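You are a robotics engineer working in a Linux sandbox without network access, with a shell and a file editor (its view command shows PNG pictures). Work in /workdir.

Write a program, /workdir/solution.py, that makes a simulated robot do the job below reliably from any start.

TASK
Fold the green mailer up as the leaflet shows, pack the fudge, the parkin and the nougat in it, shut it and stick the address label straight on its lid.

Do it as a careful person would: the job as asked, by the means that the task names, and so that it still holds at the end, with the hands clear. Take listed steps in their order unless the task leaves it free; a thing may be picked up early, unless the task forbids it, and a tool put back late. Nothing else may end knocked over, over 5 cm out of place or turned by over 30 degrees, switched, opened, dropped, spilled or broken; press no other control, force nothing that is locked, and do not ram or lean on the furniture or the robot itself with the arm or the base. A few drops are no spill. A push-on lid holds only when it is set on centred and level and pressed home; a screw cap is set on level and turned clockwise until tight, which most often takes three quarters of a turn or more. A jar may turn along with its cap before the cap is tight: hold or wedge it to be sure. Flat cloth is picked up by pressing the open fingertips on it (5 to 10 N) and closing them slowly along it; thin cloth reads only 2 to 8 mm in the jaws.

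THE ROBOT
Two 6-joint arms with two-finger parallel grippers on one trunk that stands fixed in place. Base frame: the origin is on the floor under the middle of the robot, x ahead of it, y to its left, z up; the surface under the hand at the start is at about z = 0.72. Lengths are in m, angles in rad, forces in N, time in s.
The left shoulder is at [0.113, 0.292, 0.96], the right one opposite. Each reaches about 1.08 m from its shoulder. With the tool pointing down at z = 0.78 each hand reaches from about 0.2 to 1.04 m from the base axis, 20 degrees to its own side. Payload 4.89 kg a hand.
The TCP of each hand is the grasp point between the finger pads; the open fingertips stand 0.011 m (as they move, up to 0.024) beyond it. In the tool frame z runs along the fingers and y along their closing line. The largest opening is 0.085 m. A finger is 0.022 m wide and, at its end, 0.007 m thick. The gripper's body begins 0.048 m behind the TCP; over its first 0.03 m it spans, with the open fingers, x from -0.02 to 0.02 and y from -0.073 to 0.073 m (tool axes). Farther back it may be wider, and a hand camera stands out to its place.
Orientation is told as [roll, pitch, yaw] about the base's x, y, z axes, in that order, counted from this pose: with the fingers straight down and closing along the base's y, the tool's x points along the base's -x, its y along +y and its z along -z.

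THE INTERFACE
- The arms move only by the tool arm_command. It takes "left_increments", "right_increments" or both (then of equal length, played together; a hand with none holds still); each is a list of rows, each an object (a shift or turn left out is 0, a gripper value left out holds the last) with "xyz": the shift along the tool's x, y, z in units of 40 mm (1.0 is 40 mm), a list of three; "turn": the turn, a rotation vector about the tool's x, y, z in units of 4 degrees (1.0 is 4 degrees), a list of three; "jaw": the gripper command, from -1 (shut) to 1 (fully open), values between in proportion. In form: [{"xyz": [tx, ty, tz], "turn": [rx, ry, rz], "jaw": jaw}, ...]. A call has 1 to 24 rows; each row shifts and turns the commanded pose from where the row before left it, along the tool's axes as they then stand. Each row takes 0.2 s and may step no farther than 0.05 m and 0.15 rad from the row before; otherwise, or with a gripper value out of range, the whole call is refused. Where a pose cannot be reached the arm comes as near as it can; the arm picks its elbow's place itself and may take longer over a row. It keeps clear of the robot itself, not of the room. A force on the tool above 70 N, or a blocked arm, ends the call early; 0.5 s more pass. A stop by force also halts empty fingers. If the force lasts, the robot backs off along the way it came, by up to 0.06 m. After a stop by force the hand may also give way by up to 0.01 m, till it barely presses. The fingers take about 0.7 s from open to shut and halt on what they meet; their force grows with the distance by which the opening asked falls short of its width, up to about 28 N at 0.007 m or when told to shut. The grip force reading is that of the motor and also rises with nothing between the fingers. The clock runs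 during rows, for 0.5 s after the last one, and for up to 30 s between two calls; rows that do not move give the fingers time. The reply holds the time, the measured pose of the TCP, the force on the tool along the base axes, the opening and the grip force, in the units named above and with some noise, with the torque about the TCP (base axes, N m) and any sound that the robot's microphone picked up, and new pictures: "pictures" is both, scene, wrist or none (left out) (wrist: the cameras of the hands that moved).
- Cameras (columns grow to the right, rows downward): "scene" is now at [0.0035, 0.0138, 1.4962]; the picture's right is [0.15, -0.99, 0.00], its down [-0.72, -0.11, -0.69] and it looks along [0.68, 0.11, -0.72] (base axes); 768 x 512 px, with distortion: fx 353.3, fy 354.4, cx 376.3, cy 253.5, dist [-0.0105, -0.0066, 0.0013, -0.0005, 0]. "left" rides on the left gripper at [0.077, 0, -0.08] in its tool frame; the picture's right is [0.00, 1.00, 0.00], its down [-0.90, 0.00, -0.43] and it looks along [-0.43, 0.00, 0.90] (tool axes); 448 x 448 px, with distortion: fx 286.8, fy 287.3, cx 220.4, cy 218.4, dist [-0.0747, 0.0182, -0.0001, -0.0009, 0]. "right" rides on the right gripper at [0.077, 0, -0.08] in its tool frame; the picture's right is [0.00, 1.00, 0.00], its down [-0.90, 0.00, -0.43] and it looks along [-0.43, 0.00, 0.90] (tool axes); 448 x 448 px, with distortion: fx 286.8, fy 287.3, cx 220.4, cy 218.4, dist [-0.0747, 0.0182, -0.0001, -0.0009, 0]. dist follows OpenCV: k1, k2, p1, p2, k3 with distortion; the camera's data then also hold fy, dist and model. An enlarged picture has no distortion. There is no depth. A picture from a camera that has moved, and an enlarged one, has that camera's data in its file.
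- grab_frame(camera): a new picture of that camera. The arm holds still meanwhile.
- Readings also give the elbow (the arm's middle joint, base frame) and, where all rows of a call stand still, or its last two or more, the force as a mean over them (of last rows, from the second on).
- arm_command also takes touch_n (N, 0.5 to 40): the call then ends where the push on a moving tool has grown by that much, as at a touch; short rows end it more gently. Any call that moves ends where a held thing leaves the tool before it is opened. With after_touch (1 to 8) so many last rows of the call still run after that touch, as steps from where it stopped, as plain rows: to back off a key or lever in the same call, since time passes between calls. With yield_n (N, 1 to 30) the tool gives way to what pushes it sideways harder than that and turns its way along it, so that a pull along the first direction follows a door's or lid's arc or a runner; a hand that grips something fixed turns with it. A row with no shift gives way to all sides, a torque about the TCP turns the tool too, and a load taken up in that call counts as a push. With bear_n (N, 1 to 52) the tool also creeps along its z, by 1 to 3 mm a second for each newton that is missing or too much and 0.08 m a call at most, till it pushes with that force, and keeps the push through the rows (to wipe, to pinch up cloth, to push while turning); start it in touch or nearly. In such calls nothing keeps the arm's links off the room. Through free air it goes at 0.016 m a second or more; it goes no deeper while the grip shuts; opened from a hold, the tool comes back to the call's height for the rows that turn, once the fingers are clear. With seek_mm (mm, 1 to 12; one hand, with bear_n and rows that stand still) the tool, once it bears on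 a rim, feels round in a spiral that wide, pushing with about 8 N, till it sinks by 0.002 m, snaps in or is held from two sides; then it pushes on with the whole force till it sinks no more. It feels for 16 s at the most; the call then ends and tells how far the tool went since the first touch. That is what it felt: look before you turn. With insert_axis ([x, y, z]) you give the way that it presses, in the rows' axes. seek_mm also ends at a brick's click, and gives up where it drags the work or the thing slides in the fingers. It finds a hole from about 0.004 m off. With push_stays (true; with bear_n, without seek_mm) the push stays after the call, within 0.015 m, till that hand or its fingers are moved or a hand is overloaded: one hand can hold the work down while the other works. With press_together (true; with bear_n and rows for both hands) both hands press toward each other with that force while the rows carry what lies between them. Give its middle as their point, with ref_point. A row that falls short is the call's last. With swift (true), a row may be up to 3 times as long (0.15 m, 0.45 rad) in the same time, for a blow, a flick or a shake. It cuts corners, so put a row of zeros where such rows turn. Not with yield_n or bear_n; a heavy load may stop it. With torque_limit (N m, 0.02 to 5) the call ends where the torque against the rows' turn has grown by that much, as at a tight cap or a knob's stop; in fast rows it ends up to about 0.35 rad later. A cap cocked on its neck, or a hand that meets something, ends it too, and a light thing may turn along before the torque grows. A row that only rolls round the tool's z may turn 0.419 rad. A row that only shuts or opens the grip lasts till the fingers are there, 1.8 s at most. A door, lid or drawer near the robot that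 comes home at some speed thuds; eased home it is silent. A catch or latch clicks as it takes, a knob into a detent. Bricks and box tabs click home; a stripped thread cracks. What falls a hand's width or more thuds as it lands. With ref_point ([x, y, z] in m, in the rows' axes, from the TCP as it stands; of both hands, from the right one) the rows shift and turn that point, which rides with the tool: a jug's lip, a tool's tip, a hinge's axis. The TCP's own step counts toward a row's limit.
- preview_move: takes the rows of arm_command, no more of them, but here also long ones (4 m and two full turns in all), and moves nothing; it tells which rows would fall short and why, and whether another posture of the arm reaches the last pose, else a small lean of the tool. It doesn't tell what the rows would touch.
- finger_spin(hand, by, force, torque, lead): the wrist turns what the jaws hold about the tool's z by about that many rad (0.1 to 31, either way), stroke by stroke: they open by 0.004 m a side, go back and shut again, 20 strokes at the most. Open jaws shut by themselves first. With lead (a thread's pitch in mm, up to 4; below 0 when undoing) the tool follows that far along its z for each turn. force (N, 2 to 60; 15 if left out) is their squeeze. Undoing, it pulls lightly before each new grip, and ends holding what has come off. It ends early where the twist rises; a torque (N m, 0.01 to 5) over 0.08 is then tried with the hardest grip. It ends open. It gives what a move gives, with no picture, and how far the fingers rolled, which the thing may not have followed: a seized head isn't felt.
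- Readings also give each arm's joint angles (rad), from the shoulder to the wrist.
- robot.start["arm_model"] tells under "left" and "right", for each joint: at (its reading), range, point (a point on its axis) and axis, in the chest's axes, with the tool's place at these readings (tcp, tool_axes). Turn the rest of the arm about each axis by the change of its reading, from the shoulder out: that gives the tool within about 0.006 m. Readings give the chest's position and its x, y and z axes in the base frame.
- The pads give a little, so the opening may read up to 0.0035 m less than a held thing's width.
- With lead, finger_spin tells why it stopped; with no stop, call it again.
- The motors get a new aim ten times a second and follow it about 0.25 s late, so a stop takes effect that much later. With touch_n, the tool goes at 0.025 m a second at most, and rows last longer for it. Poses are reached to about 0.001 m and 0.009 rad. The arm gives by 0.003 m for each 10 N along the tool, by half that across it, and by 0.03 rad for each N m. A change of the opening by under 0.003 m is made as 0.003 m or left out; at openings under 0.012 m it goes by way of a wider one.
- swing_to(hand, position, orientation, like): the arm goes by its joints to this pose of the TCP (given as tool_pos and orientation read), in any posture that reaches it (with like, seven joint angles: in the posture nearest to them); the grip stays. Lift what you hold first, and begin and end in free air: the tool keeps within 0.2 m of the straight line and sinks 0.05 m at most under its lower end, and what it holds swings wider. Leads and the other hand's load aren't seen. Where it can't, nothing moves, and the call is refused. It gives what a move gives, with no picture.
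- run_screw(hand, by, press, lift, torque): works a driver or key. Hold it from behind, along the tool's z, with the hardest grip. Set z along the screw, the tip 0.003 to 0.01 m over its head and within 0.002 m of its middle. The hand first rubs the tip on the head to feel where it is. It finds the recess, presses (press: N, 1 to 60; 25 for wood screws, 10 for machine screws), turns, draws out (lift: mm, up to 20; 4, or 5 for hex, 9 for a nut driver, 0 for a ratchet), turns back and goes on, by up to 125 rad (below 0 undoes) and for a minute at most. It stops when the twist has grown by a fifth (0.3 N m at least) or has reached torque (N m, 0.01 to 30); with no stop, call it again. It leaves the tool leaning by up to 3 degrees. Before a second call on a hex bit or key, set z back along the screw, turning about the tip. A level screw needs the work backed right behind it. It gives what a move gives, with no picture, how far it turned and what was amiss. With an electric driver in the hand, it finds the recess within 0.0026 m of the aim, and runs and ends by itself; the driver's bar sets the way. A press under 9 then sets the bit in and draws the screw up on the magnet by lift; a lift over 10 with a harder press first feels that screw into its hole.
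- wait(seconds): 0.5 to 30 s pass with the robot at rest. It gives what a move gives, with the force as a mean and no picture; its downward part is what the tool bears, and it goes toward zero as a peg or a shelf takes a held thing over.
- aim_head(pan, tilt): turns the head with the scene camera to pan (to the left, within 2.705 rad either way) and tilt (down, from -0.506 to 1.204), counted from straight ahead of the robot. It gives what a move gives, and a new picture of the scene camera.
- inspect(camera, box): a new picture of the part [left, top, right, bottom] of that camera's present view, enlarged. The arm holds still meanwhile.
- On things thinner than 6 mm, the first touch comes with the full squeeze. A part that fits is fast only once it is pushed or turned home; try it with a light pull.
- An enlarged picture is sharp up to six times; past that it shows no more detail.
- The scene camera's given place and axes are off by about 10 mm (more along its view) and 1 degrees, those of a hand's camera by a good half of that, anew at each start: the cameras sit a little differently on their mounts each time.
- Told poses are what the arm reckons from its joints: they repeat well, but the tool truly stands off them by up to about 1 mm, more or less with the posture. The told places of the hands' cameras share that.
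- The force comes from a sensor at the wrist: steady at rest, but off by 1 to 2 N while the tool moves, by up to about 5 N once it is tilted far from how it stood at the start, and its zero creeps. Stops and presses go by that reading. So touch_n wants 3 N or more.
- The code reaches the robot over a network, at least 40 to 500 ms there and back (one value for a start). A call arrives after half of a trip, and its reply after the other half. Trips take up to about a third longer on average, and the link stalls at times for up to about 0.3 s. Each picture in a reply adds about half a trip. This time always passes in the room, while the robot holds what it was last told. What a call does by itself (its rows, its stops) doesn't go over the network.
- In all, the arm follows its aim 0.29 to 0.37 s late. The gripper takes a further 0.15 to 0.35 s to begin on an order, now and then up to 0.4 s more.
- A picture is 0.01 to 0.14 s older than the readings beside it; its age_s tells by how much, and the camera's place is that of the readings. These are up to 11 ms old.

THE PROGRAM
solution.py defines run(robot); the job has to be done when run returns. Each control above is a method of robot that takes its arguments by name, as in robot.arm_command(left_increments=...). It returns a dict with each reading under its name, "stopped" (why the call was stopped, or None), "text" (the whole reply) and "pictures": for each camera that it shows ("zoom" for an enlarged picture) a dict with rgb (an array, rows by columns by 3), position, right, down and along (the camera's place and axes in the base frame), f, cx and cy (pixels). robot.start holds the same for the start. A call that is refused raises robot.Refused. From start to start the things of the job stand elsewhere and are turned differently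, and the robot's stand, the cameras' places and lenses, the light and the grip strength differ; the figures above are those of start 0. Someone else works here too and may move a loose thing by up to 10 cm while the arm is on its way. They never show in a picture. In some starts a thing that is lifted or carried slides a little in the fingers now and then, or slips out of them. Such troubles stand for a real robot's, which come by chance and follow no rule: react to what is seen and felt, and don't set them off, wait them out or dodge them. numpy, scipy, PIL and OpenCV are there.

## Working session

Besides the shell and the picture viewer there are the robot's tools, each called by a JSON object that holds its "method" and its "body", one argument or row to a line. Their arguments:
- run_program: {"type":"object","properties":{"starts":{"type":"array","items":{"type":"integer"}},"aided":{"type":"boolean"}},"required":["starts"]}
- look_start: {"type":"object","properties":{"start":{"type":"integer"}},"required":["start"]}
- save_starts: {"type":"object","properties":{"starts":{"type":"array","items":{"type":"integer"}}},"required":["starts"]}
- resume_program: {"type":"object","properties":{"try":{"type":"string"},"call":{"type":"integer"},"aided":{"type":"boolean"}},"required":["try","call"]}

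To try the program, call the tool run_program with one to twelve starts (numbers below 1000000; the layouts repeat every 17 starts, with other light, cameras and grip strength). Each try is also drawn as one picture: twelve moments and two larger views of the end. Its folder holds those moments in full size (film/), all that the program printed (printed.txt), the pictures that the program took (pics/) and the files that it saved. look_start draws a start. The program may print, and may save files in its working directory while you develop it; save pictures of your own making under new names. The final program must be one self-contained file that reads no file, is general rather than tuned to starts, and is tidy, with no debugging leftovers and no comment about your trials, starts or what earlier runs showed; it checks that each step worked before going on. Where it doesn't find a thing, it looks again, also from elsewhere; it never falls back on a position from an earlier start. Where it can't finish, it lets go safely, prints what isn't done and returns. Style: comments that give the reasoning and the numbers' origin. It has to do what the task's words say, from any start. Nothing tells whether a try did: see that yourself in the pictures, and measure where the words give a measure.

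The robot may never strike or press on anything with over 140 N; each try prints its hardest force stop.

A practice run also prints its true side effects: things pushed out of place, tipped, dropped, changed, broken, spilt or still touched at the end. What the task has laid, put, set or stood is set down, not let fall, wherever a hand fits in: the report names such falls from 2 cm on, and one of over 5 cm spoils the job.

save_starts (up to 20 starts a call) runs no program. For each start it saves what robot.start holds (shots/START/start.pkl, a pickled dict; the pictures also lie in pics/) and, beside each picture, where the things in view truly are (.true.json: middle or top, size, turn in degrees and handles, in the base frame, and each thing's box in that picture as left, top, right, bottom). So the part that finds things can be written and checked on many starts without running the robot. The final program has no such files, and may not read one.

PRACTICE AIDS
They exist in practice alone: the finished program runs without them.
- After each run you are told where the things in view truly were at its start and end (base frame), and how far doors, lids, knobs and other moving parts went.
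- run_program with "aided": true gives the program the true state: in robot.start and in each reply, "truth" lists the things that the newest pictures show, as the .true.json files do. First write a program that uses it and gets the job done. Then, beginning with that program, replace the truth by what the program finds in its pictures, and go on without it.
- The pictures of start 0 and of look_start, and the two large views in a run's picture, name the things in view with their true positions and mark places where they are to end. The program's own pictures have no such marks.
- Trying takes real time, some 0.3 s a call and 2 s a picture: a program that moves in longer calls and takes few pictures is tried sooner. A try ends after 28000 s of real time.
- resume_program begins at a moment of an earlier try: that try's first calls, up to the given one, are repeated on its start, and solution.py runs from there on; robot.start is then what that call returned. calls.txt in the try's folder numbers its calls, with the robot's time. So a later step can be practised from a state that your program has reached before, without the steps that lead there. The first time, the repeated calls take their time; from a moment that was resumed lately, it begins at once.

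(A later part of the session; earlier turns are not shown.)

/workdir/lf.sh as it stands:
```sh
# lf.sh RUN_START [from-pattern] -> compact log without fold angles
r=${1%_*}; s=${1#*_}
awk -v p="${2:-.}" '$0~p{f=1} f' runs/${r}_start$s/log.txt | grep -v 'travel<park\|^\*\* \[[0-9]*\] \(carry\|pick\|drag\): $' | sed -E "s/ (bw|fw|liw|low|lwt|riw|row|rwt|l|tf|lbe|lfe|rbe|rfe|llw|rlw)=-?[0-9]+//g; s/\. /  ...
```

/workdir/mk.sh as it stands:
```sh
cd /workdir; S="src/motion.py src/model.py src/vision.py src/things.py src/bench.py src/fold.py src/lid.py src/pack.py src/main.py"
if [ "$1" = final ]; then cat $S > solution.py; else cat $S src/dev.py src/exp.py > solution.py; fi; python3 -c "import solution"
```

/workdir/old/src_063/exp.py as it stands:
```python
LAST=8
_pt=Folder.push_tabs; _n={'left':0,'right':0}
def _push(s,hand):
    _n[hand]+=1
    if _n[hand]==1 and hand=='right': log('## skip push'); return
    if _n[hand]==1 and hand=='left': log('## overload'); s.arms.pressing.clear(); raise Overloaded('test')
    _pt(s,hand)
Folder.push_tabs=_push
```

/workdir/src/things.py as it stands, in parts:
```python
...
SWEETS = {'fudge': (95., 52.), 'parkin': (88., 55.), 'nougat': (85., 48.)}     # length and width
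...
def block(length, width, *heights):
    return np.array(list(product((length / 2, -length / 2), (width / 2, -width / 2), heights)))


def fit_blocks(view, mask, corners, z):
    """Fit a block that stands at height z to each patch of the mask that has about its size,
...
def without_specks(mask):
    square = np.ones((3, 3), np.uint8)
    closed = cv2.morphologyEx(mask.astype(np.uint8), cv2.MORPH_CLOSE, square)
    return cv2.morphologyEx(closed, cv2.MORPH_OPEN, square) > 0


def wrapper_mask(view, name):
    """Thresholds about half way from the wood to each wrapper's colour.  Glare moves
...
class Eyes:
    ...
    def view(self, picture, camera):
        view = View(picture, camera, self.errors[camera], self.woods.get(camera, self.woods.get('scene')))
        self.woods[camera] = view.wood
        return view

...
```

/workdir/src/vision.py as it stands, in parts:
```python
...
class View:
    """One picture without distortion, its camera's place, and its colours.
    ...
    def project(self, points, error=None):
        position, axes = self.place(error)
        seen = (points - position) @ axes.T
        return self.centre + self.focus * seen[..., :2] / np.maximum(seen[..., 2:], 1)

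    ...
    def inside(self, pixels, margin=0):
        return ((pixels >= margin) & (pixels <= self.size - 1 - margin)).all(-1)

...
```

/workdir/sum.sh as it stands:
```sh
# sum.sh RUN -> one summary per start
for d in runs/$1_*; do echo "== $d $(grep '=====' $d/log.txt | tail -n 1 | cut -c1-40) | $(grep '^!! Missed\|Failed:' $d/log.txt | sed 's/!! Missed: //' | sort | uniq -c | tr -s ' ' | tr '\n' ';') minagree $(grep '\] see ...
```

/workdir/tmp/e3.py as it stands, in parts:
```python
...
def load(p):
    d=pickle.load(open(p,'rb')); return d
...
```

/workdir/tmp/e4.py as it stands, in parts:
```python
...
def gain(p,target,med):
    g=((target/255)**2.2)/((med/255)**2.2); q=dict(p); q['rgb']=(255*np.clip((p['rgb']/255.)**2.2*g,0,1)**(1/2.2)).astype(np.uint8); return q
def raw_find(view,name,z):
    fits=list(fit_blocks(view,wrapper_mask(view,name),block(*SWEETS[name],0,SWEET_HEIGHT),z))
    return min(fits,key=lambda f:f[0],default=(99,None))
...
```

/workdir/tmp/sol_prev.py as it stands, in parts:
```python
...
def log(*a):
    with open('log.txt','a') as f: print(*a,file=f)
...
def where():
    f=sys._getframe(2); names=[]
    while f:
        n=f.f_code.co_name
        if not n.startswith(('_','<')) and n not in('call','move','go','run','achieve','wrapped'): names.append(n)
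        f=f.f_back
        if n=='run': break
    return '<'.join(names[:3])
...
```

View /workdir/tmp/a.png

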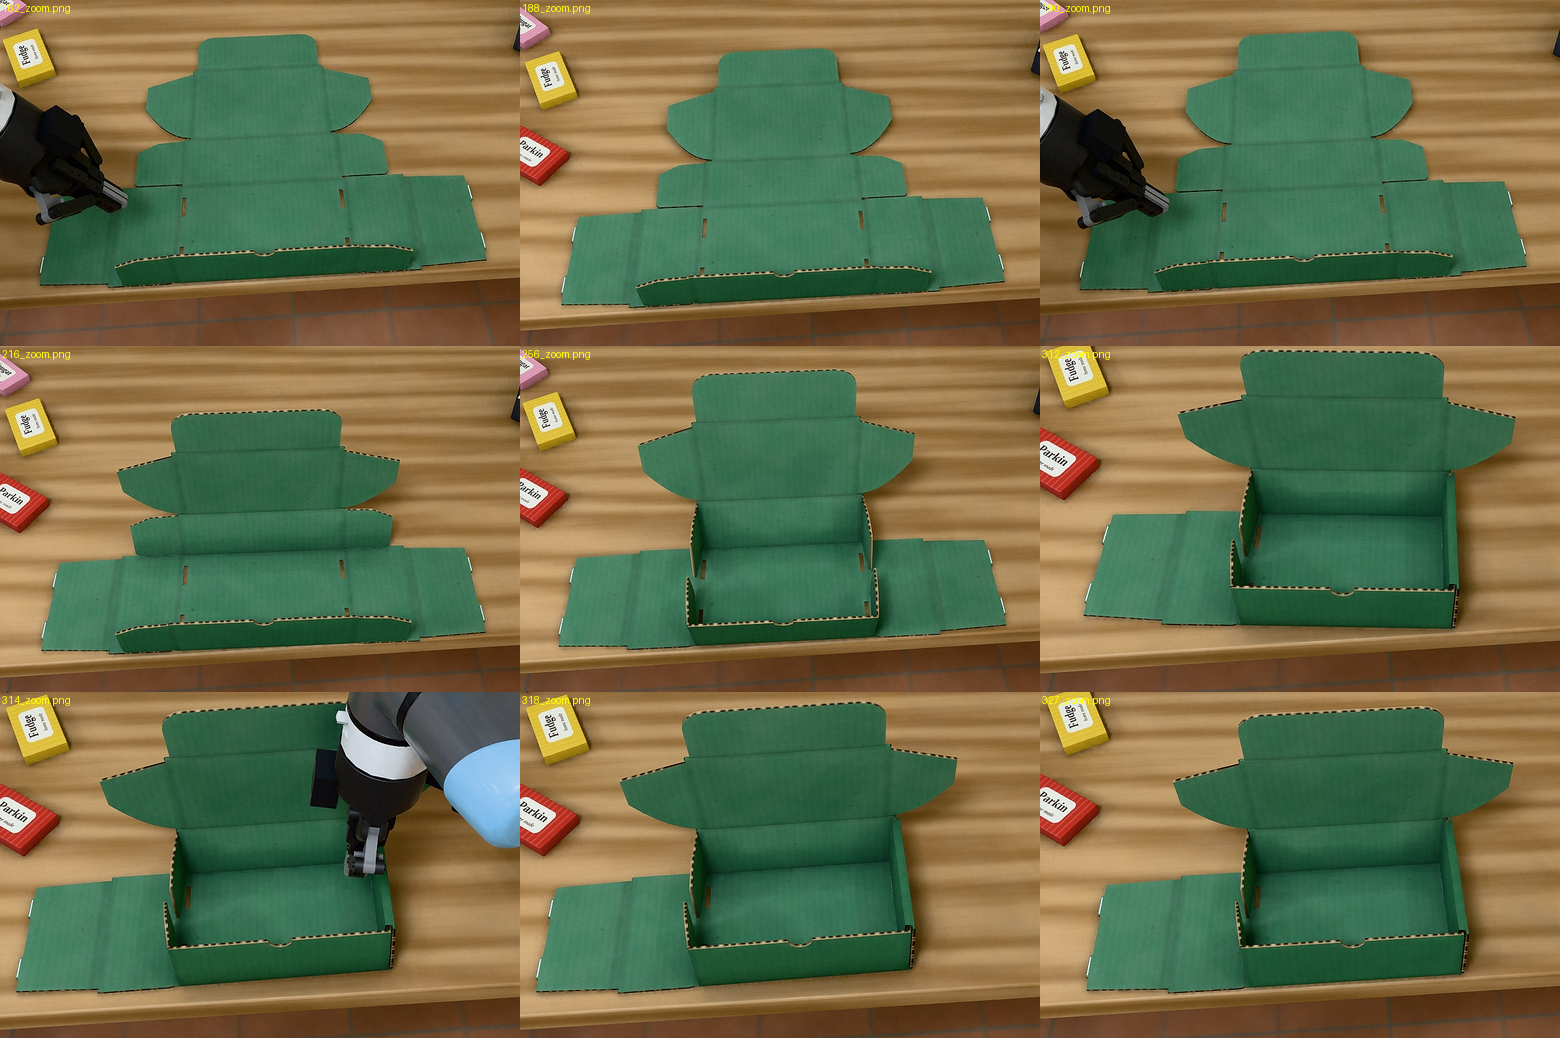

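```bash
cd /workdir; sh mk.sh; cat src/exp.py
```

```text
LAST=99
```

{"method": "run_program", "body": {
  "starts": [214,215,216,217,218,219,220,231],
  "aided": true
}}

```text
start 214: the program ran to its end; ended at 1058 s after 499 calls; force stops 0; side effects: none; picture: runs/078_start214/film.png
truly, at the start (base frame, m): green mailer middle [0.725, -0.116, 0.721], turned -1.0 degrees; fudge middle [0.934, 0.023, 0.728], turned 6.0 degrees; green mailer inside top [0.725, -0.112, 0.723], turned -1.0 degrees; parkin middle [0.958, 0.163, 0.728], turned -121.0 degrees; nougat middle [0.903, 0.399, 0.728], turned -135.0 degrees; address label middle [0.729, -0.435, 0.795], turned -129.0 degrees; green mailer tuck flap middle [0.732, 0.179, 0.721], turned to -0.0 degrees (shut 90.0, open 0.0); label feeder middle [0.758, -0.458, 0.757], turned -129.0 degrees; green mailer left lid wing middle [0.61, 0.087, 0.721], turned to 0.0 degrees (shut 90.0, open 0.0); green mailer lid middle [0.73, 0.084, 0.721], turned to -0.0 degrees (shut 90.0, open 0.0); green mailer front wall middle [0.722, -0.216, 0.721], turned to 0.0 degrees (shut 90.0, open 0.0); green mailer left front ear middle [0.594, -0.212, 0.721], turned to -0.0 degrees (shut 90.0, open 0.0); green mailer right front ear middle [0.851, -0.218, 0.721], turned to -0.0 degrees (shut 90.0, open 0.0); green mailer left back ear middle [0.599, -0.014, 0.721], turned to 0.0 degrees (shut 90.0, open 0.0); green mailer back wall middle [0.727, -0.015, 0.721], turned to -0.0 degrees (shut 90.0, open 0.0); green mailer right lid wing middle [0.849, 0.081, 0.721], turned to 0.0 degrees (shut 90.0, open 0.0)
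truly, at the end (base frame, m): green mailer middle [0.482, 0.005, 0.721], turned -91.0 degrees; address label middle [0.482, -0.012, 0.794], turned -91.0 degrees
truly, parts that move: green mailer tuck flap turns from 90 (shut) to 0 (open) degrees: -0 at the start, -0 to 110.8 on the way, 88.1 at the end; green mailer left lid wing turns from 90 (shut) to 0 (open) degrees: 0 at the start, 0 to 162.4 on the way, 96.4 at the end; green mailer lid turns from 90 (shut) to 0 (open) degrees: -0 at the start, -2.4 to 91.5 on the way, 91.5 at the end; green mailer front wall turns from 90 (shut) to 0 (open) degrees: 0 at the start, 0 to 141.3 on the way, 89.4 at the end; green mailer left front ear turns from 90 (shut) to 0 (open) degrees: -0 at the start, -13.1 to 144.8 on the way, 89.6 at the end; green mailer right front ear turns from 90 (shut) to 0 (open) degrees: -0 at the start, -13.1 to 146.6 on the way, 89.6 at the end; green mailer left back ear turns from 90 (shut) to 0 (open) degrees: 0 at the start, -10 to 146.2 on the way, 89.6 at the end; green mailer back wall turns from 90 (shut) to 0 (open) degrees: -0 at the start, -0 to 140.8 on the way, 90.6 at the end

start 215: the program ran to its end; ended at 957 s after 488 calls; force stops 1, the hardest at 70 N; side effects: none; picture: runs/078_start215/film.png
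truly, at the start (base frame, m): green mailer middle [0.473, 0.053, 0.721], turned -151.0 degrees; fudge middle [0.538, 0.366, 0.728], turned 111.0 degrees; green mailer inside top [0.475, 0.049, 0.723], turned -151.0 degrees; parkin middle [0.814, 0.197, 0.728], turned 99.0 degrees; nougat middle [0.702, 0.399, 0.728], turned 104.0 degrees; address label middle [0.745, -0.392, 0.795], turned -62.0 degrees; green mailer lid middle [0.57, -0.121, 0.721], turned to -0.0 degrees (shut 90.0, open 0.0); green mailer back wall middle [0.522, -0.035, 0.721], turned to -0.0 degrees (shut 90.0, open 0.0); green mailer right lid wing middle [0.466, -0.18, 0.721], turned to 0.0 degrees (shut 90.0, open 0.0); green mailer tuck flap middle [0.617, -0.204, 0.721], turned to -0.0 degrees (shut 90.0, open 0.0); green mailer left lid wing middle [0.674, -0.063, 0.721], turned to 0.0 degrees (shut 90.0, open 0.0); green mailer right back ear middle [0.409, -0.097, 0.721], turned to 0.0 degrees (shut 90.0, open 0.0); green mailer left back ear middle [0.633, 0.029, 0.721], turned to 0.0 degrees (shut 90.0, open 0.0); green mailer left front ear middle [0.537, 0.202, 0.721], turned to -0.0 degrees (shut 90.0, open 0.0); green mailer left inner wall middle [0.664, 0.16, 0.721], turned to 0.0 degrees (shut 90.0, open 0.0); green mailer left wall top middle [0.63, 0.141, 0.721], turned to 0.0 degrees (shut 90.0, open 0.0)
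truly, at the end (base frame, m): green mailer middle [0.484, 0.003, 0.721], turned -90.0 degrees; address label middle [0.486, -0.015, 0.794], turned -90.0 degrees
truly, parts that move: green mailer lid turns from 90 (shut) to 0 (open) degrees: -0 at the start, -2.4 to 91.5 on the way, 91.5 at the end; green mailer back wall turns from 90 (shut) to 0 (open) degrees: -0 at the start, -0 to 140.5 on the way, 90.6 at the end; green mailer right lid wing turns from 90 (shut) to 0 (open) degrees: 0 at the start, 0 to 161.8 on the way, 95.8 at the end; green mailer tuck flap turns from 90 (shut) to 0 (open) degrees: -0 at the start, -0 to 111 on the way, 88.1 at the end; green mailer left lid wing turns from 90 (shut) to 0 (open) degrees: 0 at the start, 0 to 161.8 on the way, 96.3 at the end; green mailer right back ear turns from 90 (shut) to 0 (open) degrees: 0 at the start, -0.8 to 147.2 on the way, 89.6 at the end; green mailer left back ear turns from 90 (shut) to 0 (open) degrees: 0 at the start, -9.3 to 128.2 on the way, 89.6 at the end; green mailer left front ear turns from 90 (shut) to 0 (open) degrees: -0 at the start, -12.9 to 146.4 on the way, 89.6 at the end

start 216: the program ran to its end; ended at 945 s after 470 calls; force stops 0; side effects: none; picture: runs/078_start216/film.png
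truly, at the start (base frame, m): green mailer middle [0.62, -0.034, 0.721], turned 139.0 degrees; fudge middle [0.616, 0.228, 0.728], turned 98.0 degrees; green mailer inside top [0.618, -0.037, 0.723], turned 139.0 degrees; parkin middle [0.744, 0.27, 0.728], turned -150.0 degrees; nougat middle [0.824, 0.43, 0.728], turned 26.0 degrees; address label middle [0.697, -0.416, 0.795], turned -61.0 degrees; green mailer back wall middle [0.555, -0.111, 0.721], turned to -0.0 degrees (shut 90.0, open 0.0); green mailer lid middle [0.49, -0.186, 0.721], turned to -0.0 degrees (shut 90.0, open 0.0); green mailer right front ear middle [0.587, 0.125, 0.721], turned to -0.0 degrees (shut 90.0, open 0.0); green mailer left lid wing middle [0.581, -0.264, 0.721], turned to 0.0 degrees (shut 90.0, open 0.0); green mailer left back ear middle [0.653, -0.194, 0.721], turned to 0.0 degrees (shut 90.0, open 0.0); green mailer right lid wing middle [0.399, -0.108, 0.721], turned to 0.0 degrees (shut 90.0, open 0.0); green mailer right back ear middle [0.458, -0.026, 0.721], turned to 0.0 degrees (shut 90.0, open 0.0); green mailer tuck flap middle [0.428, -0.258, 0.721], turned to -0.0 degrees (shut 90.0, open 0.0); green mailer front wall middle [0.686, 0.042, 0.721], turned to 0.0 degrees (shut 90.0, open 0.0); green mailer left outer wall middle [0.726, -0.126, 0.721], turned to 0.0 degrees (shut 90.0, open 0.0)
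truly, at the end (base frame, m): green mailer middle [0.484, 0.004, 0.721], turned -90.0 degrees; address label middle [0.484, -0.013, 0.794], turned -90.0 degrees
truly, parts that move: green mailer back wall turns from 90 (shut) to 0 (open) degrees: -0 at the start, -0 to 140.2 on the way, 90.6 at the end; green mailer lid turns from 90 (shut) to 0 (open) degrees: -0 at the start, -2.5 to 91.5 on the way, 91.5 at the end; green mailer right front ear turns from 90 (shut) to 0 (open) degrees: -0 at the start, -11 to 146.7 on the way, 89.6 at the end; green mailer left lid wing turns from 90 (shut) to 0 (open) degrees: 0 at the start, 0 to 160.6 on the way, 95.5 at the end; green mailer left back ear turns from 90 (shut) to 0 (open) degrees: 0 at the start, -8.7 to 143.9 on the way, 89.6 at the end; green mailer right lid wing turns from 90 (shut) to 0 (open) degrees: 0 at the start, 0 to 162.7 on the way, 96.5 at the end; green mailer right back ear turns from 90 (shut) to 0 (open) degrees: 0 at the start, -0.8 to 148.3 on the way, 89.6 at the end; green mailer tuck flap turns from 90 (shut) to 0 (open) degrees: -0 at the start, -0 to 111.4 on the way, 88.1 at the end

start 217: the program ran to its end; ended at 849 s after 432 calls; force stops 0; side effects: none; picture: runs/078_start217/film.png
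truly, at the start (base frame, m): green mailer middle [0.633, 0.07, 0.721], turned -147.0 degrees; fudge middle [0.658, 0.487, 0.728], turned -156.0 degrees; green mailer inside top [0.635, 0.067, 0.723], turned -147.0 degrees; parkin middle [0.715, 0.327, 0.728], turned -128.0 degrees; nougat middle [0.909, 0.397, 0.728], turned -7.0 degrees; address label middle [0.862, -0.232, 0.795], turned -118.0 degrees; green mailer right back ear middle [0.58, -0.084, 0.721], turned to 0.0 degrees (shut 90.0, open 0.0); green mailer right outer wall middle [0.516, -0.007, 0.721], turned to 0.0 degrees (shut 90.0, open 0.0); green mailer right wall top middle [0.483, -0.029, 0.721], turned to 0.0 degrees (shut 90.0, open 0.0); green mailer right inner wall middle [0.45, -0.05, 0.721], turned to 0.0 degrees (shut 90.0, open 0.0); green mailer right lid wing middle [0.643, -0.162, 0.721], turned to 0.0 degrees (shut 90.0, open 0.0); green mailer back wall middle [0.688, -0.014, 0.721], turned to -0.0 degrees (shut 90.0, open 0.0); green mailer right front ear middle [0.471, 0.082, 0.721], turned to -0.0 degrees (shut 90.0, open 0.0); green mailer lid middle [0.743, -0.096, 0.721], turned to -0.0 degrees (shut 90.0, open 0.0); green mailer front wall middle [0.578, 0.154, 0.721], turned to 0.0 degrees (shut 90.0, open 0.0); green mailer left front ear middle [0.686, 0.224, 0.721], turned to -0.0 degrees (shut 90.0, open 0.0)
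truly, at the end (base frame, m): green mailer middle [0.482, 0.003, 0.721], turned -90.0 degrees; address label middle [0.483, -0.016, 0.794], turned -91.0 degrees
truly, parts that move: green mailer right back ear turns from 90 (shut) to 0 (open) degrees: 0 at the start, -0.8 to 146.6 on the way, 89.6 at the end; green mailer right outer wall turns from 90 (shut) to 0 (open) degrees: 0 at the start, 0 to 90.3 on the way, 89.7 at the end; green mailer right wall top turns from 90 (shut) to 0 (open) degrees: 0 at the start, 0 to 91.7 on the way, 82.3 at the end; green mailer right inner wall turns from 90 (shut) to 0 (open) degrees: 0 at the start, 0 to 109.9 on the way, 97.1 at the end; green mailer right lid wing turns from 90 (shut) to 0 (open) degrees: 0 at the start, 0 to 161 on the way, 95.4 at the end; green mailer back wall turns from 90 (shut) to 0 (open) degrees: -0 at the start, -0 to 140.7 on the way, 90.6 at the end; green mailer right front ear turns from 90 (shut) to 0 (open) degrees: -0 at the start, -11.6 to 146 on the way, 89.6 at the end; green mailer lid turns from 90 (shut) to 0 (open) degrees: -0 at the start, -2.6 to 91.5 on the way, 91.5 at the end

start 218: the program ran to its end; ended at 976 s after 470 calls; force stops 0; side effects: none; picture: runs/078_start218/film.png
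truly, at the start (base frame, m): green mailer middle [0.601, 0.121, 0.721], turned -104.0 degrees; fudge middle [0.533, 0.346, 0.728], turned 25.0 degrees; green mailer inside top [0.605, 0.121, 0.723], turned -104.0 degrees; parkin middle [0.83, 0.299, 0.728], turned -42.0 degrees; nougat middle [0.699, 0.517, 0.728], turned -170.0 degrees; address label middle [0.639, -0.348, 0.795], turned -90.0 degrees; green mailer right inner wall middle [0.55, -0.092, 0.721], turned to 0.0 degrees (shut 90.0, open 0.0); green mailer right wall top middle [0.559, -0.053, 0.721], turned to 0.0 degrees (shut 90.0, open 0.0); green mailer right back ear middle [0.667, -0.027, 0.721], turned to 0.0 degrees (shut 90.0, open 0.0); label feeder middle [0.676, -0.349, 0.757], turned -90.0 degrees; green mailer right outer wall middle [0.568, -0.015, 0.721], turned to 0.0 degrees (shut 90.0, open 0.0); green mailer right lid wing middle [0.768, -0.042, 0.721], turned to 0.0 degrees (shut 90.0, open 0.0); green mailer left inner wall middle [0.653, 0.334, 0.721], turned to 0.0 degrees (shut 90.0, open 0.0); green mailer left wall top middle [0.643, 0.296, 0.721], turned to 0.0 degrees (shut 90.0, open 0.0); green mailer right front ear middle [0.475, 0.019, 0.721], turned to -0.0 degrees (shut 90.0, open 0.0); green mailer left outer wall middle [0.634, 0.258, 0.721], turned to 0.0 degrees (shut 90.0, open 0.0)
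truly, at the end (base frame, m): green mailer middle [0.481, 0.064, 0.721], turned -101.0 degrees; address label middle [0.479, 0.047, 0.794], turned -101.0 degrees; label feeder middle [0.676, -0.349, 0.757], turned -90.0 degrees; green mailer left wall top middle [0.499, 0.163, 0.795], turned to 82.1 degrees (shut 90.0, open 0.0)
truly, parts that move: green mailer right inner wall turns from 90 (shut) to 0 (open) degrees: 0 at the start, 0 to 109.7 on the way, 97.6 at the end; green mailer right wall top turns from 90 (shut) to 0 (open) degrees: 0 at the start, 0 to 87.8 on the way, 81.7 at the end; green mailer right back ear turns from 90 (shut) to 0 (open) degrees: 0 at the start, -0.8 to 147.7 on the way, 89.6 at the end; green mailer right outer wall turns from 90 (shut) to 0 (open) degrees: 0 at the start, 0 to 90.3 on the way, 89.7 at the end; green mailer right lid wing turns from 90 (shut) to 0 (open) degrees: 0 at the start, 0 to 162.4 on the way, 96.1 at the end; green mailer left inner wall turns from 90 (shut) to 0 (open) degrees: 0 at the start, 0 to 106.1 on the way, 97.3 at the end; green mailer left wall top turns from 90 (shut) to 0 (open) degrees: 0 at the start, 0 to 99.8 on the way, 82.1 at the end; green mailer right front ear turns from 90 (shut) to 0 (open) degrees: -0 at the start, -9.9 to 145.4 on the way, 89.6 at the end

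start 219: the program ran to its end; ended at 949 s after 474 calls; force stops 0; side effects: none; picture: runs/078_start219/film.png
truly, at the start (base frame, m): green mailer middle [0.652, -0.033, 0.721], turned -13.0 degrees; fudge middle [0.522, 0.362, 0.728], turned -112.0 degrees; green mailer inside top [0.653, -0.029, 0.723], turned -13.0 degrees; parkin middle [0.638, 0.496, 0.728], turned -125.0 degrees; nougat middle [0.715, 0.37, 0.728], turned 125.0 degrees; address label middle [0.645, -0.332, 0.795], turned -70.0 degrees; green mailer left front ear middle [0.504, -0.1, 0.721], turned to -0.0 degrees (shut 90.0, open 0.0); green mailer left lid wing middle [0.582, 0.189, 0.721], turned to 0.0 degrees (shut 90.0, open 0.0); green mailer front wall middle [0.629, -0.131, 0.721], turned to 0.0 degrees (shut 90.0, open 0.0); green mailer left outer wall middle [0.516, -0.001, 0.721], turned to 0.0 degrees (shut 90.0, open 0.0); green mailer left wall top middle [0.477, 0.008, 0.721], turned to 0.0 degrees (shut 90.0, open 0.0); green mailer left inner wall middle [0.439, 0.017, 0.721], turned to 0.0 degrees (shut 90.0, open 0.0); green mailer tuck flap middle [0.72, 0.254, 0.721], turned to -0.0 degrees (shut 90.0, open 0.0); green mailer left back ear middle [0.549, 0.093, 0.721], turned to 0.0 degrees (shut 90.0, open 0.0); green mailer lid middle [0.698, 0.161, 0.721], turned to -0.0 degrees (shut 90.0, open 0.0); label feeder middle [0.68, -0.32, 0.757], turned -70.0 degrees
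truly, at the end (base frame, m): green mailer middle [0.484, 0.076, 0.721], turned -101.0 degrees; address label middle [0.483, 0.059, 0.794], turned -101.0 degrees; green mailer left wall top middle [0.503, 0.174, 0.795], turned to 82.2 degrees (shut 90.0, open 0.0); green mailer left front ear middle [0.468, 0.181, 0.757], turned to 89.6 degrees (shut 90.0, open 0.0)
truly, parts that move: green mailer left front ear turns from 90 (shut) to 0 (open) degrees: -0 at the start, -12.1 to 145.8 on the way, 89.6 at the end; green mailer left lid wing turns from 90 (shut) to 0 (open) degrees: 0 at the start, 0 to 163.2 on the way, 96.5 at the end; green mailer front wall turns from 90 (shut) to 0 (open) degrees: 0 at the start, 0 to 140.9 on the way, 89.4 at the end; green mailer left outer wall turns from 90 (shut) to 0 (open) degrees: 0 at the start, -0.1 to 90.3 on the way, 89.7 at the end; green mailer left wall top turns from 90 (shut) to 0 (open) degrees: 0 at the start, 0 to 99.8 on the way, 82.2 at the end; green mailer left inner wall turns from 90 (shut) to 0 (open) degrees: 0 at the start, 0 to 108.9 on the way, 97.2 at the end; green mailer tuck flap turns from 90 (shut) to 0 (open) degrees: -0 at the start, -0 to 110.2 on the way, 89.1 at the end; green mailer left back ear turns from 90 (shut) to 0 (open) degrees: 0 at the start, -9.1 to 144.9 on the way, 89.6 at the end

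start 220: the program ran to its end; ended at 533 s after 278 calls; force stops 0; side effects: none; picture: runs/078_start220/film.png
truly, at the start (base frame, m): green mailer middle [0.534, 0.113, 0.721], turned -15.0 degrees; fudge middle [0.486, 0.531, 0.728], turned 149.0 degrees; green mailer inside top [0.535, 0.117, 0.723], turned -15.0 degrees; parkin middle [0.789, 0.434, 0.728], turned -81.0 degrees; nougat middle [0.785, 0.57, 0.728], turned -13.0 degrees; address label middle [0.588, -0.242, 0.795], turned -123.0 degrees; green mailer right front ear middle [0.632, -0.017, 0.721], turned to -0.0 degrees (shut 90.0, open 0.0); green mailer left lid wing middle [0.472, 0.338, 0.721], turned to 0.0 degrees (shut 90.0, open 0.0); green mailer right wall top middle [0.707, 0.065, 0.721], turned to 0.0 degrees (shut 90.0, open 0.0); green mailer right outer wall middle [0.669, 0.076, 0.721], turned to 0.0 degrees (shut 90.0, open 0.0); green mailer right inner wall middle [0.745, 0.055, 0.721], turned to 0.0 degrees (shut 90.0, open 0.0); green mailer front wall middle [0.507, 0.017, 0.721], turned to 0.0 degrees (shut 90.0, open 0.0); green mailer tuck flap middle [0.613, 0.397, 0.721], turned to -0.0 degrees (shut 90.0, open 0.0); label feeder middle [0.619, -0.262, 0.757], turned -123.0 degrees; green mailer lid middle [0.587, 0.305, 0.721], turned to -0.0 degrees (shut 90.0, open 0.0); green mailer left back ear middle [0.436, 0.243, 0.721], turned to 0.0 degrees (shut 90.0, open 0.0)
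truly, at the end (base frame, m): green mailer middle [0.483, 0.127, 0.721], turned -110.0 degrees; fudge middle [0.486, 0.531, 0.728], turned 149.0 degrees; green mailer inside top [0.487, 0.125, 0.723], turned -110.0 degrees; parkin middle [0.789, 0.434, 0.728], turned -81.0 degrees; nougat middle [0.785, 0.57, 0.728], turned -13.0 degrees; address label middle [0.588, -0.242, 0.795], turned -123.0 degrees; green mailer left lid wing middle [0.586, 0.216, 0.857], turned to 0.1 degrees (shut 90.0, open 0.0); green mailer left wall top middle [0.518, 0.221, 0.795], turned to 82.0 degrees (shut 90.0, open 0.0); green mailer left outer wall middle [0.519, 0.224, 0.758], turned to 89.7 degrees (shut 90.0, open 0.0); green mailer left inner wall middle [0.516, 0.217, 0.759], turned to 97.4 degrees (shut 90.0, open 0.0); label feeder middle [0.619, -0.262, 0.757], turned -123.0 degrees; green mailer tuck flap middle [0.546, 0.104, 0.952], turned to 1.0 degrees (shut 90.0, open 0.0)
truly, parts that move: green mailer right front ear turns from 90 (shut) to 0 (open) degrees: -0 at the start, -11.4 to 146.7 on the way, 89.6 at the end; green mailer left lid wing turns from 90 (shut) to 0 (open) degrees: 0 at the start, 0 to 0.1 on the way, 0.1 at the end; green mailer right wall top turns from 90 (shut) to 0 (open) degrees: 0 at the start, 0 to 87.6 on the way, 82.6 at the end; green mailer right outer wall turns from 90 (shut) to 0 (open) degrees: 0 at the start, 0 to 90.3 on the way, 89.7 at the end; green mailer right inner wall turns from 90 (shut) to 0 (open) degrees: 0 at the start, 0 to 109.8 on the way, 96.8 at the end; green mailer front wall turns from 90 (shut) to 0 (open) degrees: 0 at the start, 0 to 140.5 on the way, 89.3 at the end; green mailer tuck flap turns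 from 90 (shut) to 0 (open) degrees: -0 at the start, -0 to 4.5 on the way, 1 at the end; green mailer lid turns from 90 (shut) to 0 (open) degrees: -0 at the start, -0 to 11.9 on the way, 0 at the end
FAILED Failed('the fudge is not to be seen')

start 231: the program ran to its end; ended at 955 s after 513 calls; force stops 0; side effects: none; picture: runs/078_start231/film.png
truly, at the start (base frame, m): green mailer middle [0.725, -0.116, 0.721], turned -1.0 degrees; fudge middle [0.934, 0.023, 0.728], turned 6.0 degrees; green mailer inside top [0.725, -0.112, 0.723], turned -1.0 degrees; parkin middle [0.958, 0.163, 0.728], turned -121.0 degrees; nougat middle [0.903, 0.399, 0.728], turned -135.0 degrees; address label middle [0.729, -0.435, 0.795], turned -129.0 degrees; label feeder middle [0.758, -0.458, 0.757], turned -129.0 degrees; green mailer left front ear middle [0.594, -0.212, 0.721], turned to -0.0 degrees (shut 90.0, open 0.0); green mailer tuck flap middle [0.732, 0.179, 0.721], turned to -0.0 degrees (shut 90.0, open 0.0); green mailer front wall middle [0.722, -0.216, 0.721], turned to 0.0 degrees (shut 90.0, open 0.0); green mailer left lid wing middle [0.61, 0.087, 0.721], turned to 0.0 degrees (shut 90.0, open 0.0); green mailer lid middle [0.73, 0.084, 0.721], turned to -0.0 degrees (shut 90.0, open 0.0); green mailer left outer wall middle [0.585, -0.112, 0.721], turned to 0.0 degrees (shut 90.0, open 0.0); green mailer left wall top middle [0.545, -0.111, 0.721], turned to 0.0 degrees (shut 90.0, open 0.0); green mailer left inner wall middle [0.506, -0.11, 0.721], turned to 0.0 degrees (shut 90.0, open 0.0); green mailer right front ear middle [0.851, -0.218, 0.721], turned to -0.0 degrees (shut 90.0, open 0.0)
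truly, at the end (base frame, m): green mailer middle [0.482, 0.005, 0.721], turned -90.0 degrees; address label middle [0.481, -0.015, 0.794], turned -90.0 degrees
truly, parts that move: green mailer left front ear turns from 90 (shut) to 0 (open) degrees: -0 at the start, -12.2 to 145.1 on the way, 89.6 at the end; green mailer tuck flap turns from 90 (shut) to 0 (open) degrees: -0 at the start, -0 to 111.6 on the way, 88.1 at the end; green mailer front wall turns from 90 (shut) to 0 (open) degrees: 0 at the start, 0 to 140.9 on the way, 89.4 at the end; green mailer left lid wing turns from 90 (shut) to 0 (open) degrees: 0 at the start, 0 to 162.6 on the way, 96.5 at the end; green mailer lid turns from 90 (shut) to 0 (open) degrees: -0 at the start, -2.4 to 91.5 on the way, 91.5 at the end; green mailer left outer wall turns from 90 (shut) to 0 (open) degrees: 0 at the start, -0.1 to 90.3 on the way, 89.7 at the end; green mailer left wall top turns from 90 (shut) to 0 (open) degrees: 0 at the start, 0 to 99.8 on the way, 82.4 at the end; green mailer left inner wall turns from 90 (shut) to 0 (open) degrees: 0 at the start, 0 to 109.4 on the way, 97 at the end
```

```bash
cd /workdir; sh sum.sh 078 | cut -c1-200; echo; sh lf.sh 078_215 | grep -B6 -A5 'Missed: ' | head -30; echo; sh lf.sh 078_220 '===== 8' | head -24; ls runs/078_start220/snaps | tail -n 9
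```

```text
== runs/078_start214 ===== DONE 499 1058.2 |  2 it had to be drawn out; minagree 0.74  (([-0.7, -1.1, 0. ]), (0.1)) 
== runs/078_start215 ===== DONE 488 956.8 |  1 a hand was overloaded; minagree 0.8  (([-0.8, 1.3, 0. ]), (-0.3)) 
== runs/078_start216 ===== DONE 470 944.8 |  1 the grip did not take; minagree 0.76  (([-0.7, -0.6, 0. ]), (-0.4)) 
== runs/078_start217 ===== DONE 432 849.2 |  minagree 0.76  (([1. , 0.2, 0. ]), (-0.3)) 
== runs/078_start218 ===== DONE 470 975.5 |  1 the hand met something; minagree 0.7  (([0.7, 0.4, 0. ]), (-0.5)) 
== runs/078_start219 ===== DONE 474 949.0 |  1 it has tipped in the fingers; minagree 0.75  (([-1. , 2.4, 0. ]), (-0.3)) 
== runs/078_start220     log(f'===== {k} {name} (call {g.n},  |  1 <run_path>.Failed: the fudge is not to be seen; 1 it is no longer there; minagree 0.75  
== runs/078_start231 ===== DONE 513 955.4 |  2 it had to be drawn out; 1 the grip did not take; minagree 0.73  (([ 2.3, -1.1, 0. ]), (-0.1)) 

[140 297s] feel<press<pin STOP |l [-45.1 -2.1 4.3] e=[-0.3 -0.3 -0 ] F=[0.2 0.4 0.6] o=0.0 
[141 298s] press<pin<pin_base |l [-45 -2.3 3.6] e=[-0 -0.5 11.8] F=[-2.6 -6.9 30.9] o=0.0 
[142 299s] hold_down<press<pin |l [-45 -2.3 3.6] e=[-0 -0.5 11.8] F=[-2.4 -7.2 30.7] o=0.0 
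** [143] check: ('[483.6  -3.6 720 ] -93.4', 'true-found [ 0.4 -0.4  1 ] 0.4 tilt 0')
[144 302s] travel<fold_ears<work |r [204.6 -87.4 72.4] e=[ 0.5 -0.5 0.7] F=[-1.6 0.7 -1.5] o=0.0 
   [145]> stopped in row 17 (left hand): the force on the tool passed its limit at 70 N (the readings are from after the stop); the commande
!! Missed: a hand was overloaded
[146 307s] insist<let_up<withdraw |l [-46.5 -1.2 22.8] e=[ 0.1 -0.3 -1.5] F=[-0 0.4 -0.3] o=0.0 
[147 308s] insist<let_up<withdraw |r [108.5 -17.5 42 ] e=[ 0.4 0.1 -0.2] F=[-0.4 0.2 -2.3] o=0.0 
** [149] see: ((0.96), (('[496.9  24.3 720 ] -94.6', 'true-found [ 0.1 -1.3  1 ] -0.4 tilt 0'), 
[150 316s] travel<onto_mailer<drag |l [-58.9 -64.6 100.7] e=[ 1.1 -0.7 0.5] F=[0.2 0.4 0.2] o=60.8 
** [151] check: ('[496.8  24  720 ] -94.5', 'true-found [ 0.2 -1   1 ] -0.5 tilt 0')

===== 8 packing the fudge (call 251, 504s)
** [253] find_sweet: ('fudge', 'scene', (None, None))
[254 506s] travel<look_down<find_sweet |l [-370.8 -136.8 302 ] e=[0.5 0.4 2 ] F=[-0.2 -0.2 -0.1] o=85.3 
** [255] find_sweet: ('fudge', 'left', (None, None))
[256 509s] travel<look_down<overviews |l [-217.8 96.8 340.3] e=[1.7 0.8 0.3] F=[-0.4 -0.3 -0.1] o=85.3 
** [259] find_sweet: ('fudge', 'scene', ('[486.5 529.7 720 ] 149.2', 'true-found [-0.5  1.3  8 ] -0.2 tilt 0'))
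[260 514s] travel<pick<put_in |l [-378.6 -138 140.8] e=[-0.2 0.2 0.8] F=[0 0.2 0 ] o=85.3 
** [261] find_sweet: ('fudge', 'left', (None, None))
!! Missed: it is no longer there
!! pick: Missed it is no longer there
[262 515s] insist<let_up<withdraw |l [-378.3 -138.5 161.3] e=[ 0.1 -0.3 0.5] F=[-0.4 -0.3 -1.1] o=85.3 
[263 516s] insist<let_up<withdraw |r [636 145.1 319.8] e=[ 0.1 -0.4 0.1] F=[ 0.4 -0.3 -0.5] o=0.0 
** [265] see: ((0.98), (('[483.7 127.3 720 ] -110.3', 'true-found [-0.7 -0.3  1 ] 0.3 tilt 0'), 
** [267] find_sweet: ('fudge', 'scene', (None, None))
[268 520s] travel<look_down<find_sweet |l [-371.9 -136.8 299.9] e=[-0.1 0 -0.1] F=[-0 0.1 -0.2] o=85.3 
** [269] find_sweet: ('fudge', 'left', (None, None))
[270 523s] travel<look_down<overviews |l [-219.4 96.1 340.8] e=[ 0.3 -0.1 0.8] F=[-0.5 -0.1 -0.3] o=85.3 
** [273] find_sweet: ('fudge', 'scene', (None, None))
[274 527s] travel<look_down<find_sweet |l [-369 -93.2 300.1] e=[-0.6 -0.5 0.1] F=[-0.4 0.1 -0.4] o=85.3 
** [275] find_sweet: ('fudge', 'left', (None, None))
[276 530s] travel<look_down<overviews |r [343.4 304.7 339.3] e=[ 0.2 0.7 -0.7] F=[ 0.6 -0.1 0.4] o=85.3 
===== FAILED Traceback (most recent call last):
  File "solution.py", line 2102, in run
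    log(f'===== 
261_grab-pick-put_in_left.pkl
265_zoom-picture-see_scene.pkl
266_grab-overviews-find_sweet_scene.pkl
267_zoom-find_sweet-put_in_scene.pkl
269_grab-look_down-find_sweet_left.pkl
271_grab-look_down-overviews_left.pkl
273_zoom-find_sweet-put_in_scene.pkl
275_grab-look_down-find_sweet_left.pkl
277_grab-look_down-overviews_right.pkl
```

```bash
cd /workdir; cat > tmp/e12.py <<'EOF'
import sys; sys.path.insert(0,'tmp')
from e4 import *
ims=[]
for d,n,name,z in eval(sys.argv[1]):
    p=glob.glob(f'runs/{d}/snaps/{n}_*')[0]; s=pickle.load(open(p,'rb')); c=s['camera']; v=View(s['pic'],c,s['errors'][c],s['wood'])
    r=raw_find(v,name,z); print(p[5:],round(r[0],1),'wood',v.wood.round(2),'before',s['wood'].round(2))
    im=s['pic']['rgb'][:,:,::-1].copy(); cs,_=cv2.findContours(wrapper_mask(v,name).astype(np.uint8),1,1); cv2.drawContours(im,cs,-1,(255,0,0),1)
    ims.append(cv2.resize(im,None,fx=300/im.shape[0],fy=300/im.shape[0],interpolation=cv2.INTER_AREA))
cv2.imwrite('tmp/a.png',np.hstack(ims))
EOF
sh lf.sh 078_219 | grep -B2 'Missed: '; python3 tmp/e12.py "[('078_start220',253,'fudge',720),('078_start220',255,'fudge',720),('078_start220',261,'fudge',720),('078_start219',$(grep -B1 'Missed: it has tipped' runs/078_start219/log.txt | head -1 | grep -oE '\[[0-9]+\]' | head -1 | tr -d '[]'),$(grep -B1 'Missed: it has tipped' runs/078_start219/log.txt | head -1 | grep -oE "'(fudge|parkin|nougat)'"),746)]"
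```

```text
[307 624s] carry<bring_beside<put_in |l [-200.2 -4.2 29.1] e=[-0.3 -0.2 -0.7] F=[-0.3 0 -1.1] o=46.7 
** [308] find_sweet: ('nougat', 'left', ('[471.1 281.7 745.2] 169.1', 'true-found [-0.1  0.3  9.8] -0.1 tilt 0'))
!! Missed: it has tipped in the fingers
078_start220/snaps/253_zoom-find_sweet-put_in_scene.pkl 4.5 wood [ 0.28 -0.42  5.1 ] before [ 0.31 -0.5   4.81]
078_start220/snaps/255_grab-look_down-find_sweet_left.pkl 18.8 wood [ 0.27 -0.41  5.09] before [ 0.27 -0.41  5.14]
078_start220/snaps/261_grab-pick-put_in_left.pkl 4.5 wood [ 0.27 -0.42  5.07] before [ 0.28 -0.43  5.09]
078_start219/snaps/308_grab-slid-put_in_left.pkl 0.4 wood [ 0.23 -0.48  4.84] before [ 0.23 -0.48  4.96]
```

View /workdir/tmp/a.png

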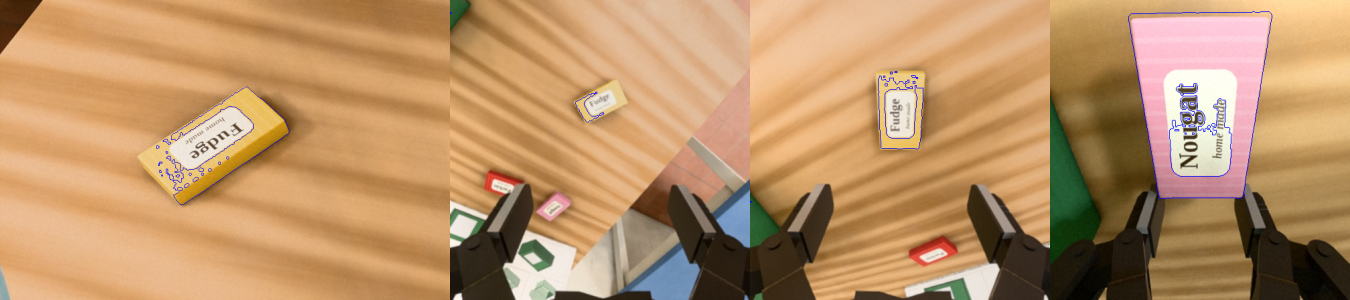

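```bash
cd /workdir; cat > tmp/e13.py <<'EOF'
import sys; sys.path.insert(0,'tmp')
from e4 import *
def collect(d):
    items=[]; log=open(d+'/log.txt').read()
    med={c:np.median(pickle.load(open(sorted(glob.glob(d+f'/snaps/*_{c}.pkl'))[0],'rb'))['pic']['rgb'][...,1]) for c in('left','scene')}
    seen=set()
    for n,name,cam in re.findall(r"\*\* \[(\d+)\] find_sweet: \('(\w+)', '(\w+)'",log):
        p=glob.glob(d+f'/snaps/{int(n):03d}_*')[0]; s=pickle.load(open(p,'rb')); t=s['truth'].get(name)
        if not t or t['tilt']>3: continue
        c=1000*np.array(t['centre']); key=(name,cam,*np.round(c/5))
        if key in seen and '220' not in d: continue
        seen.add(key)
        v=View(s['pic'],cam,s['errors'][cam],s['wood'])
        if not v.inside(v.project(c),25): continue
        items.append(dict(p=p,name=name,cam=cam,c=c,z=c[2]-8,med=med[cam]))
    return items
def mask(view,name,k):
    red, blue, lit = view.red, view.blue, view.light > -0.9
    m={'fudge': lit & (blue < 0.03) & (red > -0.33) & (red + 0.27*blue < -0.13+0.04*k),
       'parkin': red > 0.42-0.08*k,
       'nougat': lit & (blue > 0.3) & (red < 0.35) & ((red + 0.5 * blue > 0.17-0.04*k) | view.clipped)}[name]
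    return without_specks(m)
K=(-1,0,1,2)
def one(s):
    d=pickle.load(open(s['p'],'rb')); out=[]
    for t in (0,80,190):
        v=View(gain(d['pic'],t or s['med'],s['med']),s['cam'],d['errors'][s['cam']],d['wood']); row=[]
        for k in K:
            m,f=min(fit_blocks(v,mask(v,s['name'],k),block(*SWEETS[s['name']],0,16),s['z']),key=lambda f:f[0],default=(99,None))
            row.append((m,np.linalg.norm((f.origin-s['c'])[:2]) if f else 99))
        out.append(row)
    return out
if __name__=='__main__':
    P=Pool(2); items=sum(P.map(collect,sorted(glob.glob('runs/07[68]_*')+glob.glob('runs/066_*'))),[])
    M=np.array(P.map(one,items)); pickle.dump((items,M),open('tmp/fam.pkl','wb')); print(len(items))
EOF
time python3 tmp/e13.py; cat > tmp/e14.py <<'EOF'
import pickle,numpy as np
items,M=pickle.load(open('tmp/fam.pkl','rb'))
for name in('fudge','parkin','nougat'):
  for cam in('scene','left'):
    a=M[[s['name']==name and s['cam']==cam for s in items]]; o=f'{name} {cam} {len(a)}'
    for ks in([1],[1,2],[1,2,3],[0,1,2,3]):
        b=a[:,:,ks]; i=b[...,0].argmin(2); best=np.take_along_axis(b,i[:,:,None,None],2)[:,:,0]; ok=best[...,0]<3.5
        o+=f' | miss {(~ok).sum(0)} >2:{(best[...,0]>2).sum(0)} err {np.where(ok,best[...,1],0).max(0).round(0)}'
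    print(o)
EOF
python3 tmp/e14.py
```

```text
497
fudge scene 66 | miss [ 8 10  7] >2:[10 10  7] err [10. 10. 10.] | miss [1 1 6] >2:[1 1 7] err [10. 10. 10.] | miss [1 1 6] >2:[1 1 7] err [10. 10. 10.] | miss [1 1 4] >2:[1 1 5] err [10. 10. 10.]
fudge left 122 | miss [7 6 7] >2:[12 10  9] err [8. 7. 6.] | miss [6 5 7] >2:[11  9  9] err [8. 7. 6.] | miss [6 5 7] >2:[10  8  9] err [8. 7. 6.] | miss [5 5 6] >2:[8 6 8] err [8. 7. 6.]
parkin scene 49 | miss [0 0 0] >2:[0 0 0] err [7. 7. 7.] | miss [0 0 0] >2:[0 0 0] err [7. 7. 7.] | miss [0 0 0] >2:[0 0 0] err [7. 7. 7.] | miss [0 0 0] >2:[0 0 0] err [7. 7. 7.]
parkin left 102 | miss [0 0 1] >2:[0 0 1] err [3. 3. 3.] | miss [0 0 0] >2:[0 0 0] err [3. 3. 3.] | miss [0 0 0] >2:[0 0 0] err [3. 3. 3.] | miss [0 0 0] >2:[0 0 0] err [3. 3. 3.]
nougat scene 53 | miss [1 1 1] >2:[1 1 1] err [11. 11. 11.] | miss [1 1 1] >2:[1 1 1] err [11. 11. 11.] | miss [1 1 1] >2:[1 1 1] err [11. 11. 11.] | miss [1 1 1] >2:[1 1 1] err [11. 11. 11.]
nougat left 105 | miss [0 1 0] >2:[0 1 0] err [4. 4. 4.] | miss [0 0 0] >2:[0 0 0] err [4. 4. 5.] | miss [0 0 0] >2:[0 0 0] err [4. 4. 5.] | miss [0 0 0] >2:[0 0 0] err [4. 4. 5.]
real	1m54.435s
user	3m35.388s
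sys	0m1.430s
```

```bash
cd /workdir; python3 - <<'EOF'
import pickle,numpy as np
items,M=pickle.load(open('tmp/fam.pkl','rb'))
for s,a in zip(items,M):
    b=a[...,0].min(1); e=a[0,a[0,:,0].argmin(),1]
    if b.max()>2.4 or e>5: print(s['p'][5:52],s['name'][:3],int(s['med']),a[0,:,0].round(1),'80:',b[1].round(1),'190:',b[2].round(1),'err',round(e))
EOF
```

```text
066_start37/snaps/022_zoom-find_sweet-make_room nou 124 [4.3 4.3 4.3 4.3] 80: 3.7 190: 4.2 err 9
066_start37/snaps/279_grab-pack_left.pkl fud 130 [2.7 2.7 2.7 2.7] 80: 2.3 190: 2.1 err 8
066_start39/snaps/018_zoom-find_sweet-make_room fud 100 [0.9 0.7 0.6 0.5] 80: 0.5 190: 0.5 err 6
066_start39/snaps/020_zoom-find_sweet-make_room par 100 [1.  1.  0.9 0.7] 80: 0.7 190: 0.8 err 7
066_start39/snaps/022_zoom-find_sweet-make_room nou 100 [1. 1. 1. 1.] 80: 1.0 190: 0.8 err 5
066_start39/snaps/040_zoom-find_sweet-make_room fud 100 [1.1 0.9 0.7 0.5] 80: 0.5 190: 0.4 err 10
066_start39/snaps/059_zoom-find_sweet-make_room nou 100 [1. 1. 1. 1.] 80: 1.1 190: 0.8 err 6
066_start39/snaps/074_zoom-find_sweet-make_room nou 100 [1.  0.9 0.9 0.9] 80: 0.9 190: 0.8 err 7
066_start39/snaps/095_zoom-find_sweet-make_room nou 100 [1. 1. 1. 1.] 80: 1.0 190: 0.9 err 10
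066_start39/snaps/322_grab-pack_left.pkl fud 126 [1.6 1.6 1.6 1.6] 80: 1.5 190: 1.6 err 5
066_start39/snaps/358_zoom-find_sweet-pack_scen nou 100 [1.2 1.2 1.2 1.2] 80: 1.1 190: 1.0 err 11
066_start39/snaps/378_zoom-find_sweet-pack_scen nou 100 [1. 1. 1. 1.] 80: 1.0 190: 0.9 err 7
066_start42/snaps/018_zoom-find_sweet-make_room fud 159 [1.2 1.  0.8 0.6] 80: 0.7 190: 3.4 err 3
066_start45/snaps/288_zoom-find_sweet-pack_scen fud 127 [5.2 1.  0.7 0.5] 80: 0.5 190: 4.2 err 1
066_start45/snaps/304_grab-pack_left.pkl fud 151 [1.8 1.8 1.8 1.8] 80: 1.3 190: 1.4 err 5
066_start46/snaps/018_zoom-find_sweet-make_room fud 138 [5.9 1.2 0.9 0.7] 80: 0.7 190: 4.9 err 2
076_start1032/snaps/022_zoom-find_sweet-make_ro fud 202 [5.3 5.1 4.6 4.6] 80: 4.5 190: 4.6 err 1
076_start1032/snaps/283_grab-put_in-pack_left.p fud 150 [2.3 2.3 2.3 2.3] 80: 1.5 190: 1.5 err 7
076_start1055/snaps/242_grab-pick-put_in_left.p fud 130 [1.2 0.5 0.2 0.4] 80: 0.3 190: 7.8 err 3
076_start46/snaps/022_zoom-find_sweet-make_room fud 139 [5.9 1.3 0.9 0.7] 80: 0.7 190: 4.9 err 2
078_start215/snaps/303_grab-put_in-pack_left.pk fud 139 [1.8 1.8 1.8 1.8] 80: 1.6 190: 1.6 err 7
078_start217/snaps/248_grab-put_in-pack_left.pk fud 114 [1.1 1.1 1.1 1.1] 80: 1.0 190: 1.1 err 5
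078_start219/snaps/272_grab-put_in-pack_left.pk fud 143 [1.4 1.4 1.4 1.4] 80: 1.3 190: 1.5 err 6
078_start220/snaps/024_grab-look_down-find_swee fud 144 [99.  21.5  7.   3.8] 80: 3.9 190: 8.4 err 1
078_start220/snaps/061_grab-look_down-find_swee fud 144 [26.7 10.1  7.1  3.7] 80: 3.8 190: 7.7 err 1
078_start220/snaps/255_grab-look_down-find_swee fud 144 [99.  22.5 11.9  5. ] 80: 4.6 190: 11.7 err 2
078_start220/snaps/269_grab-look_down-find_swee fud 144 [99.  20.7  9.9  4.7] 80: 4.5 190: 13.6 err 2
078_start220/snaps/275_grab-look_down-find_swee fud 144 [99.  24.8 14.  10.4] 80: 10.0 190: 18.9 err 23
```

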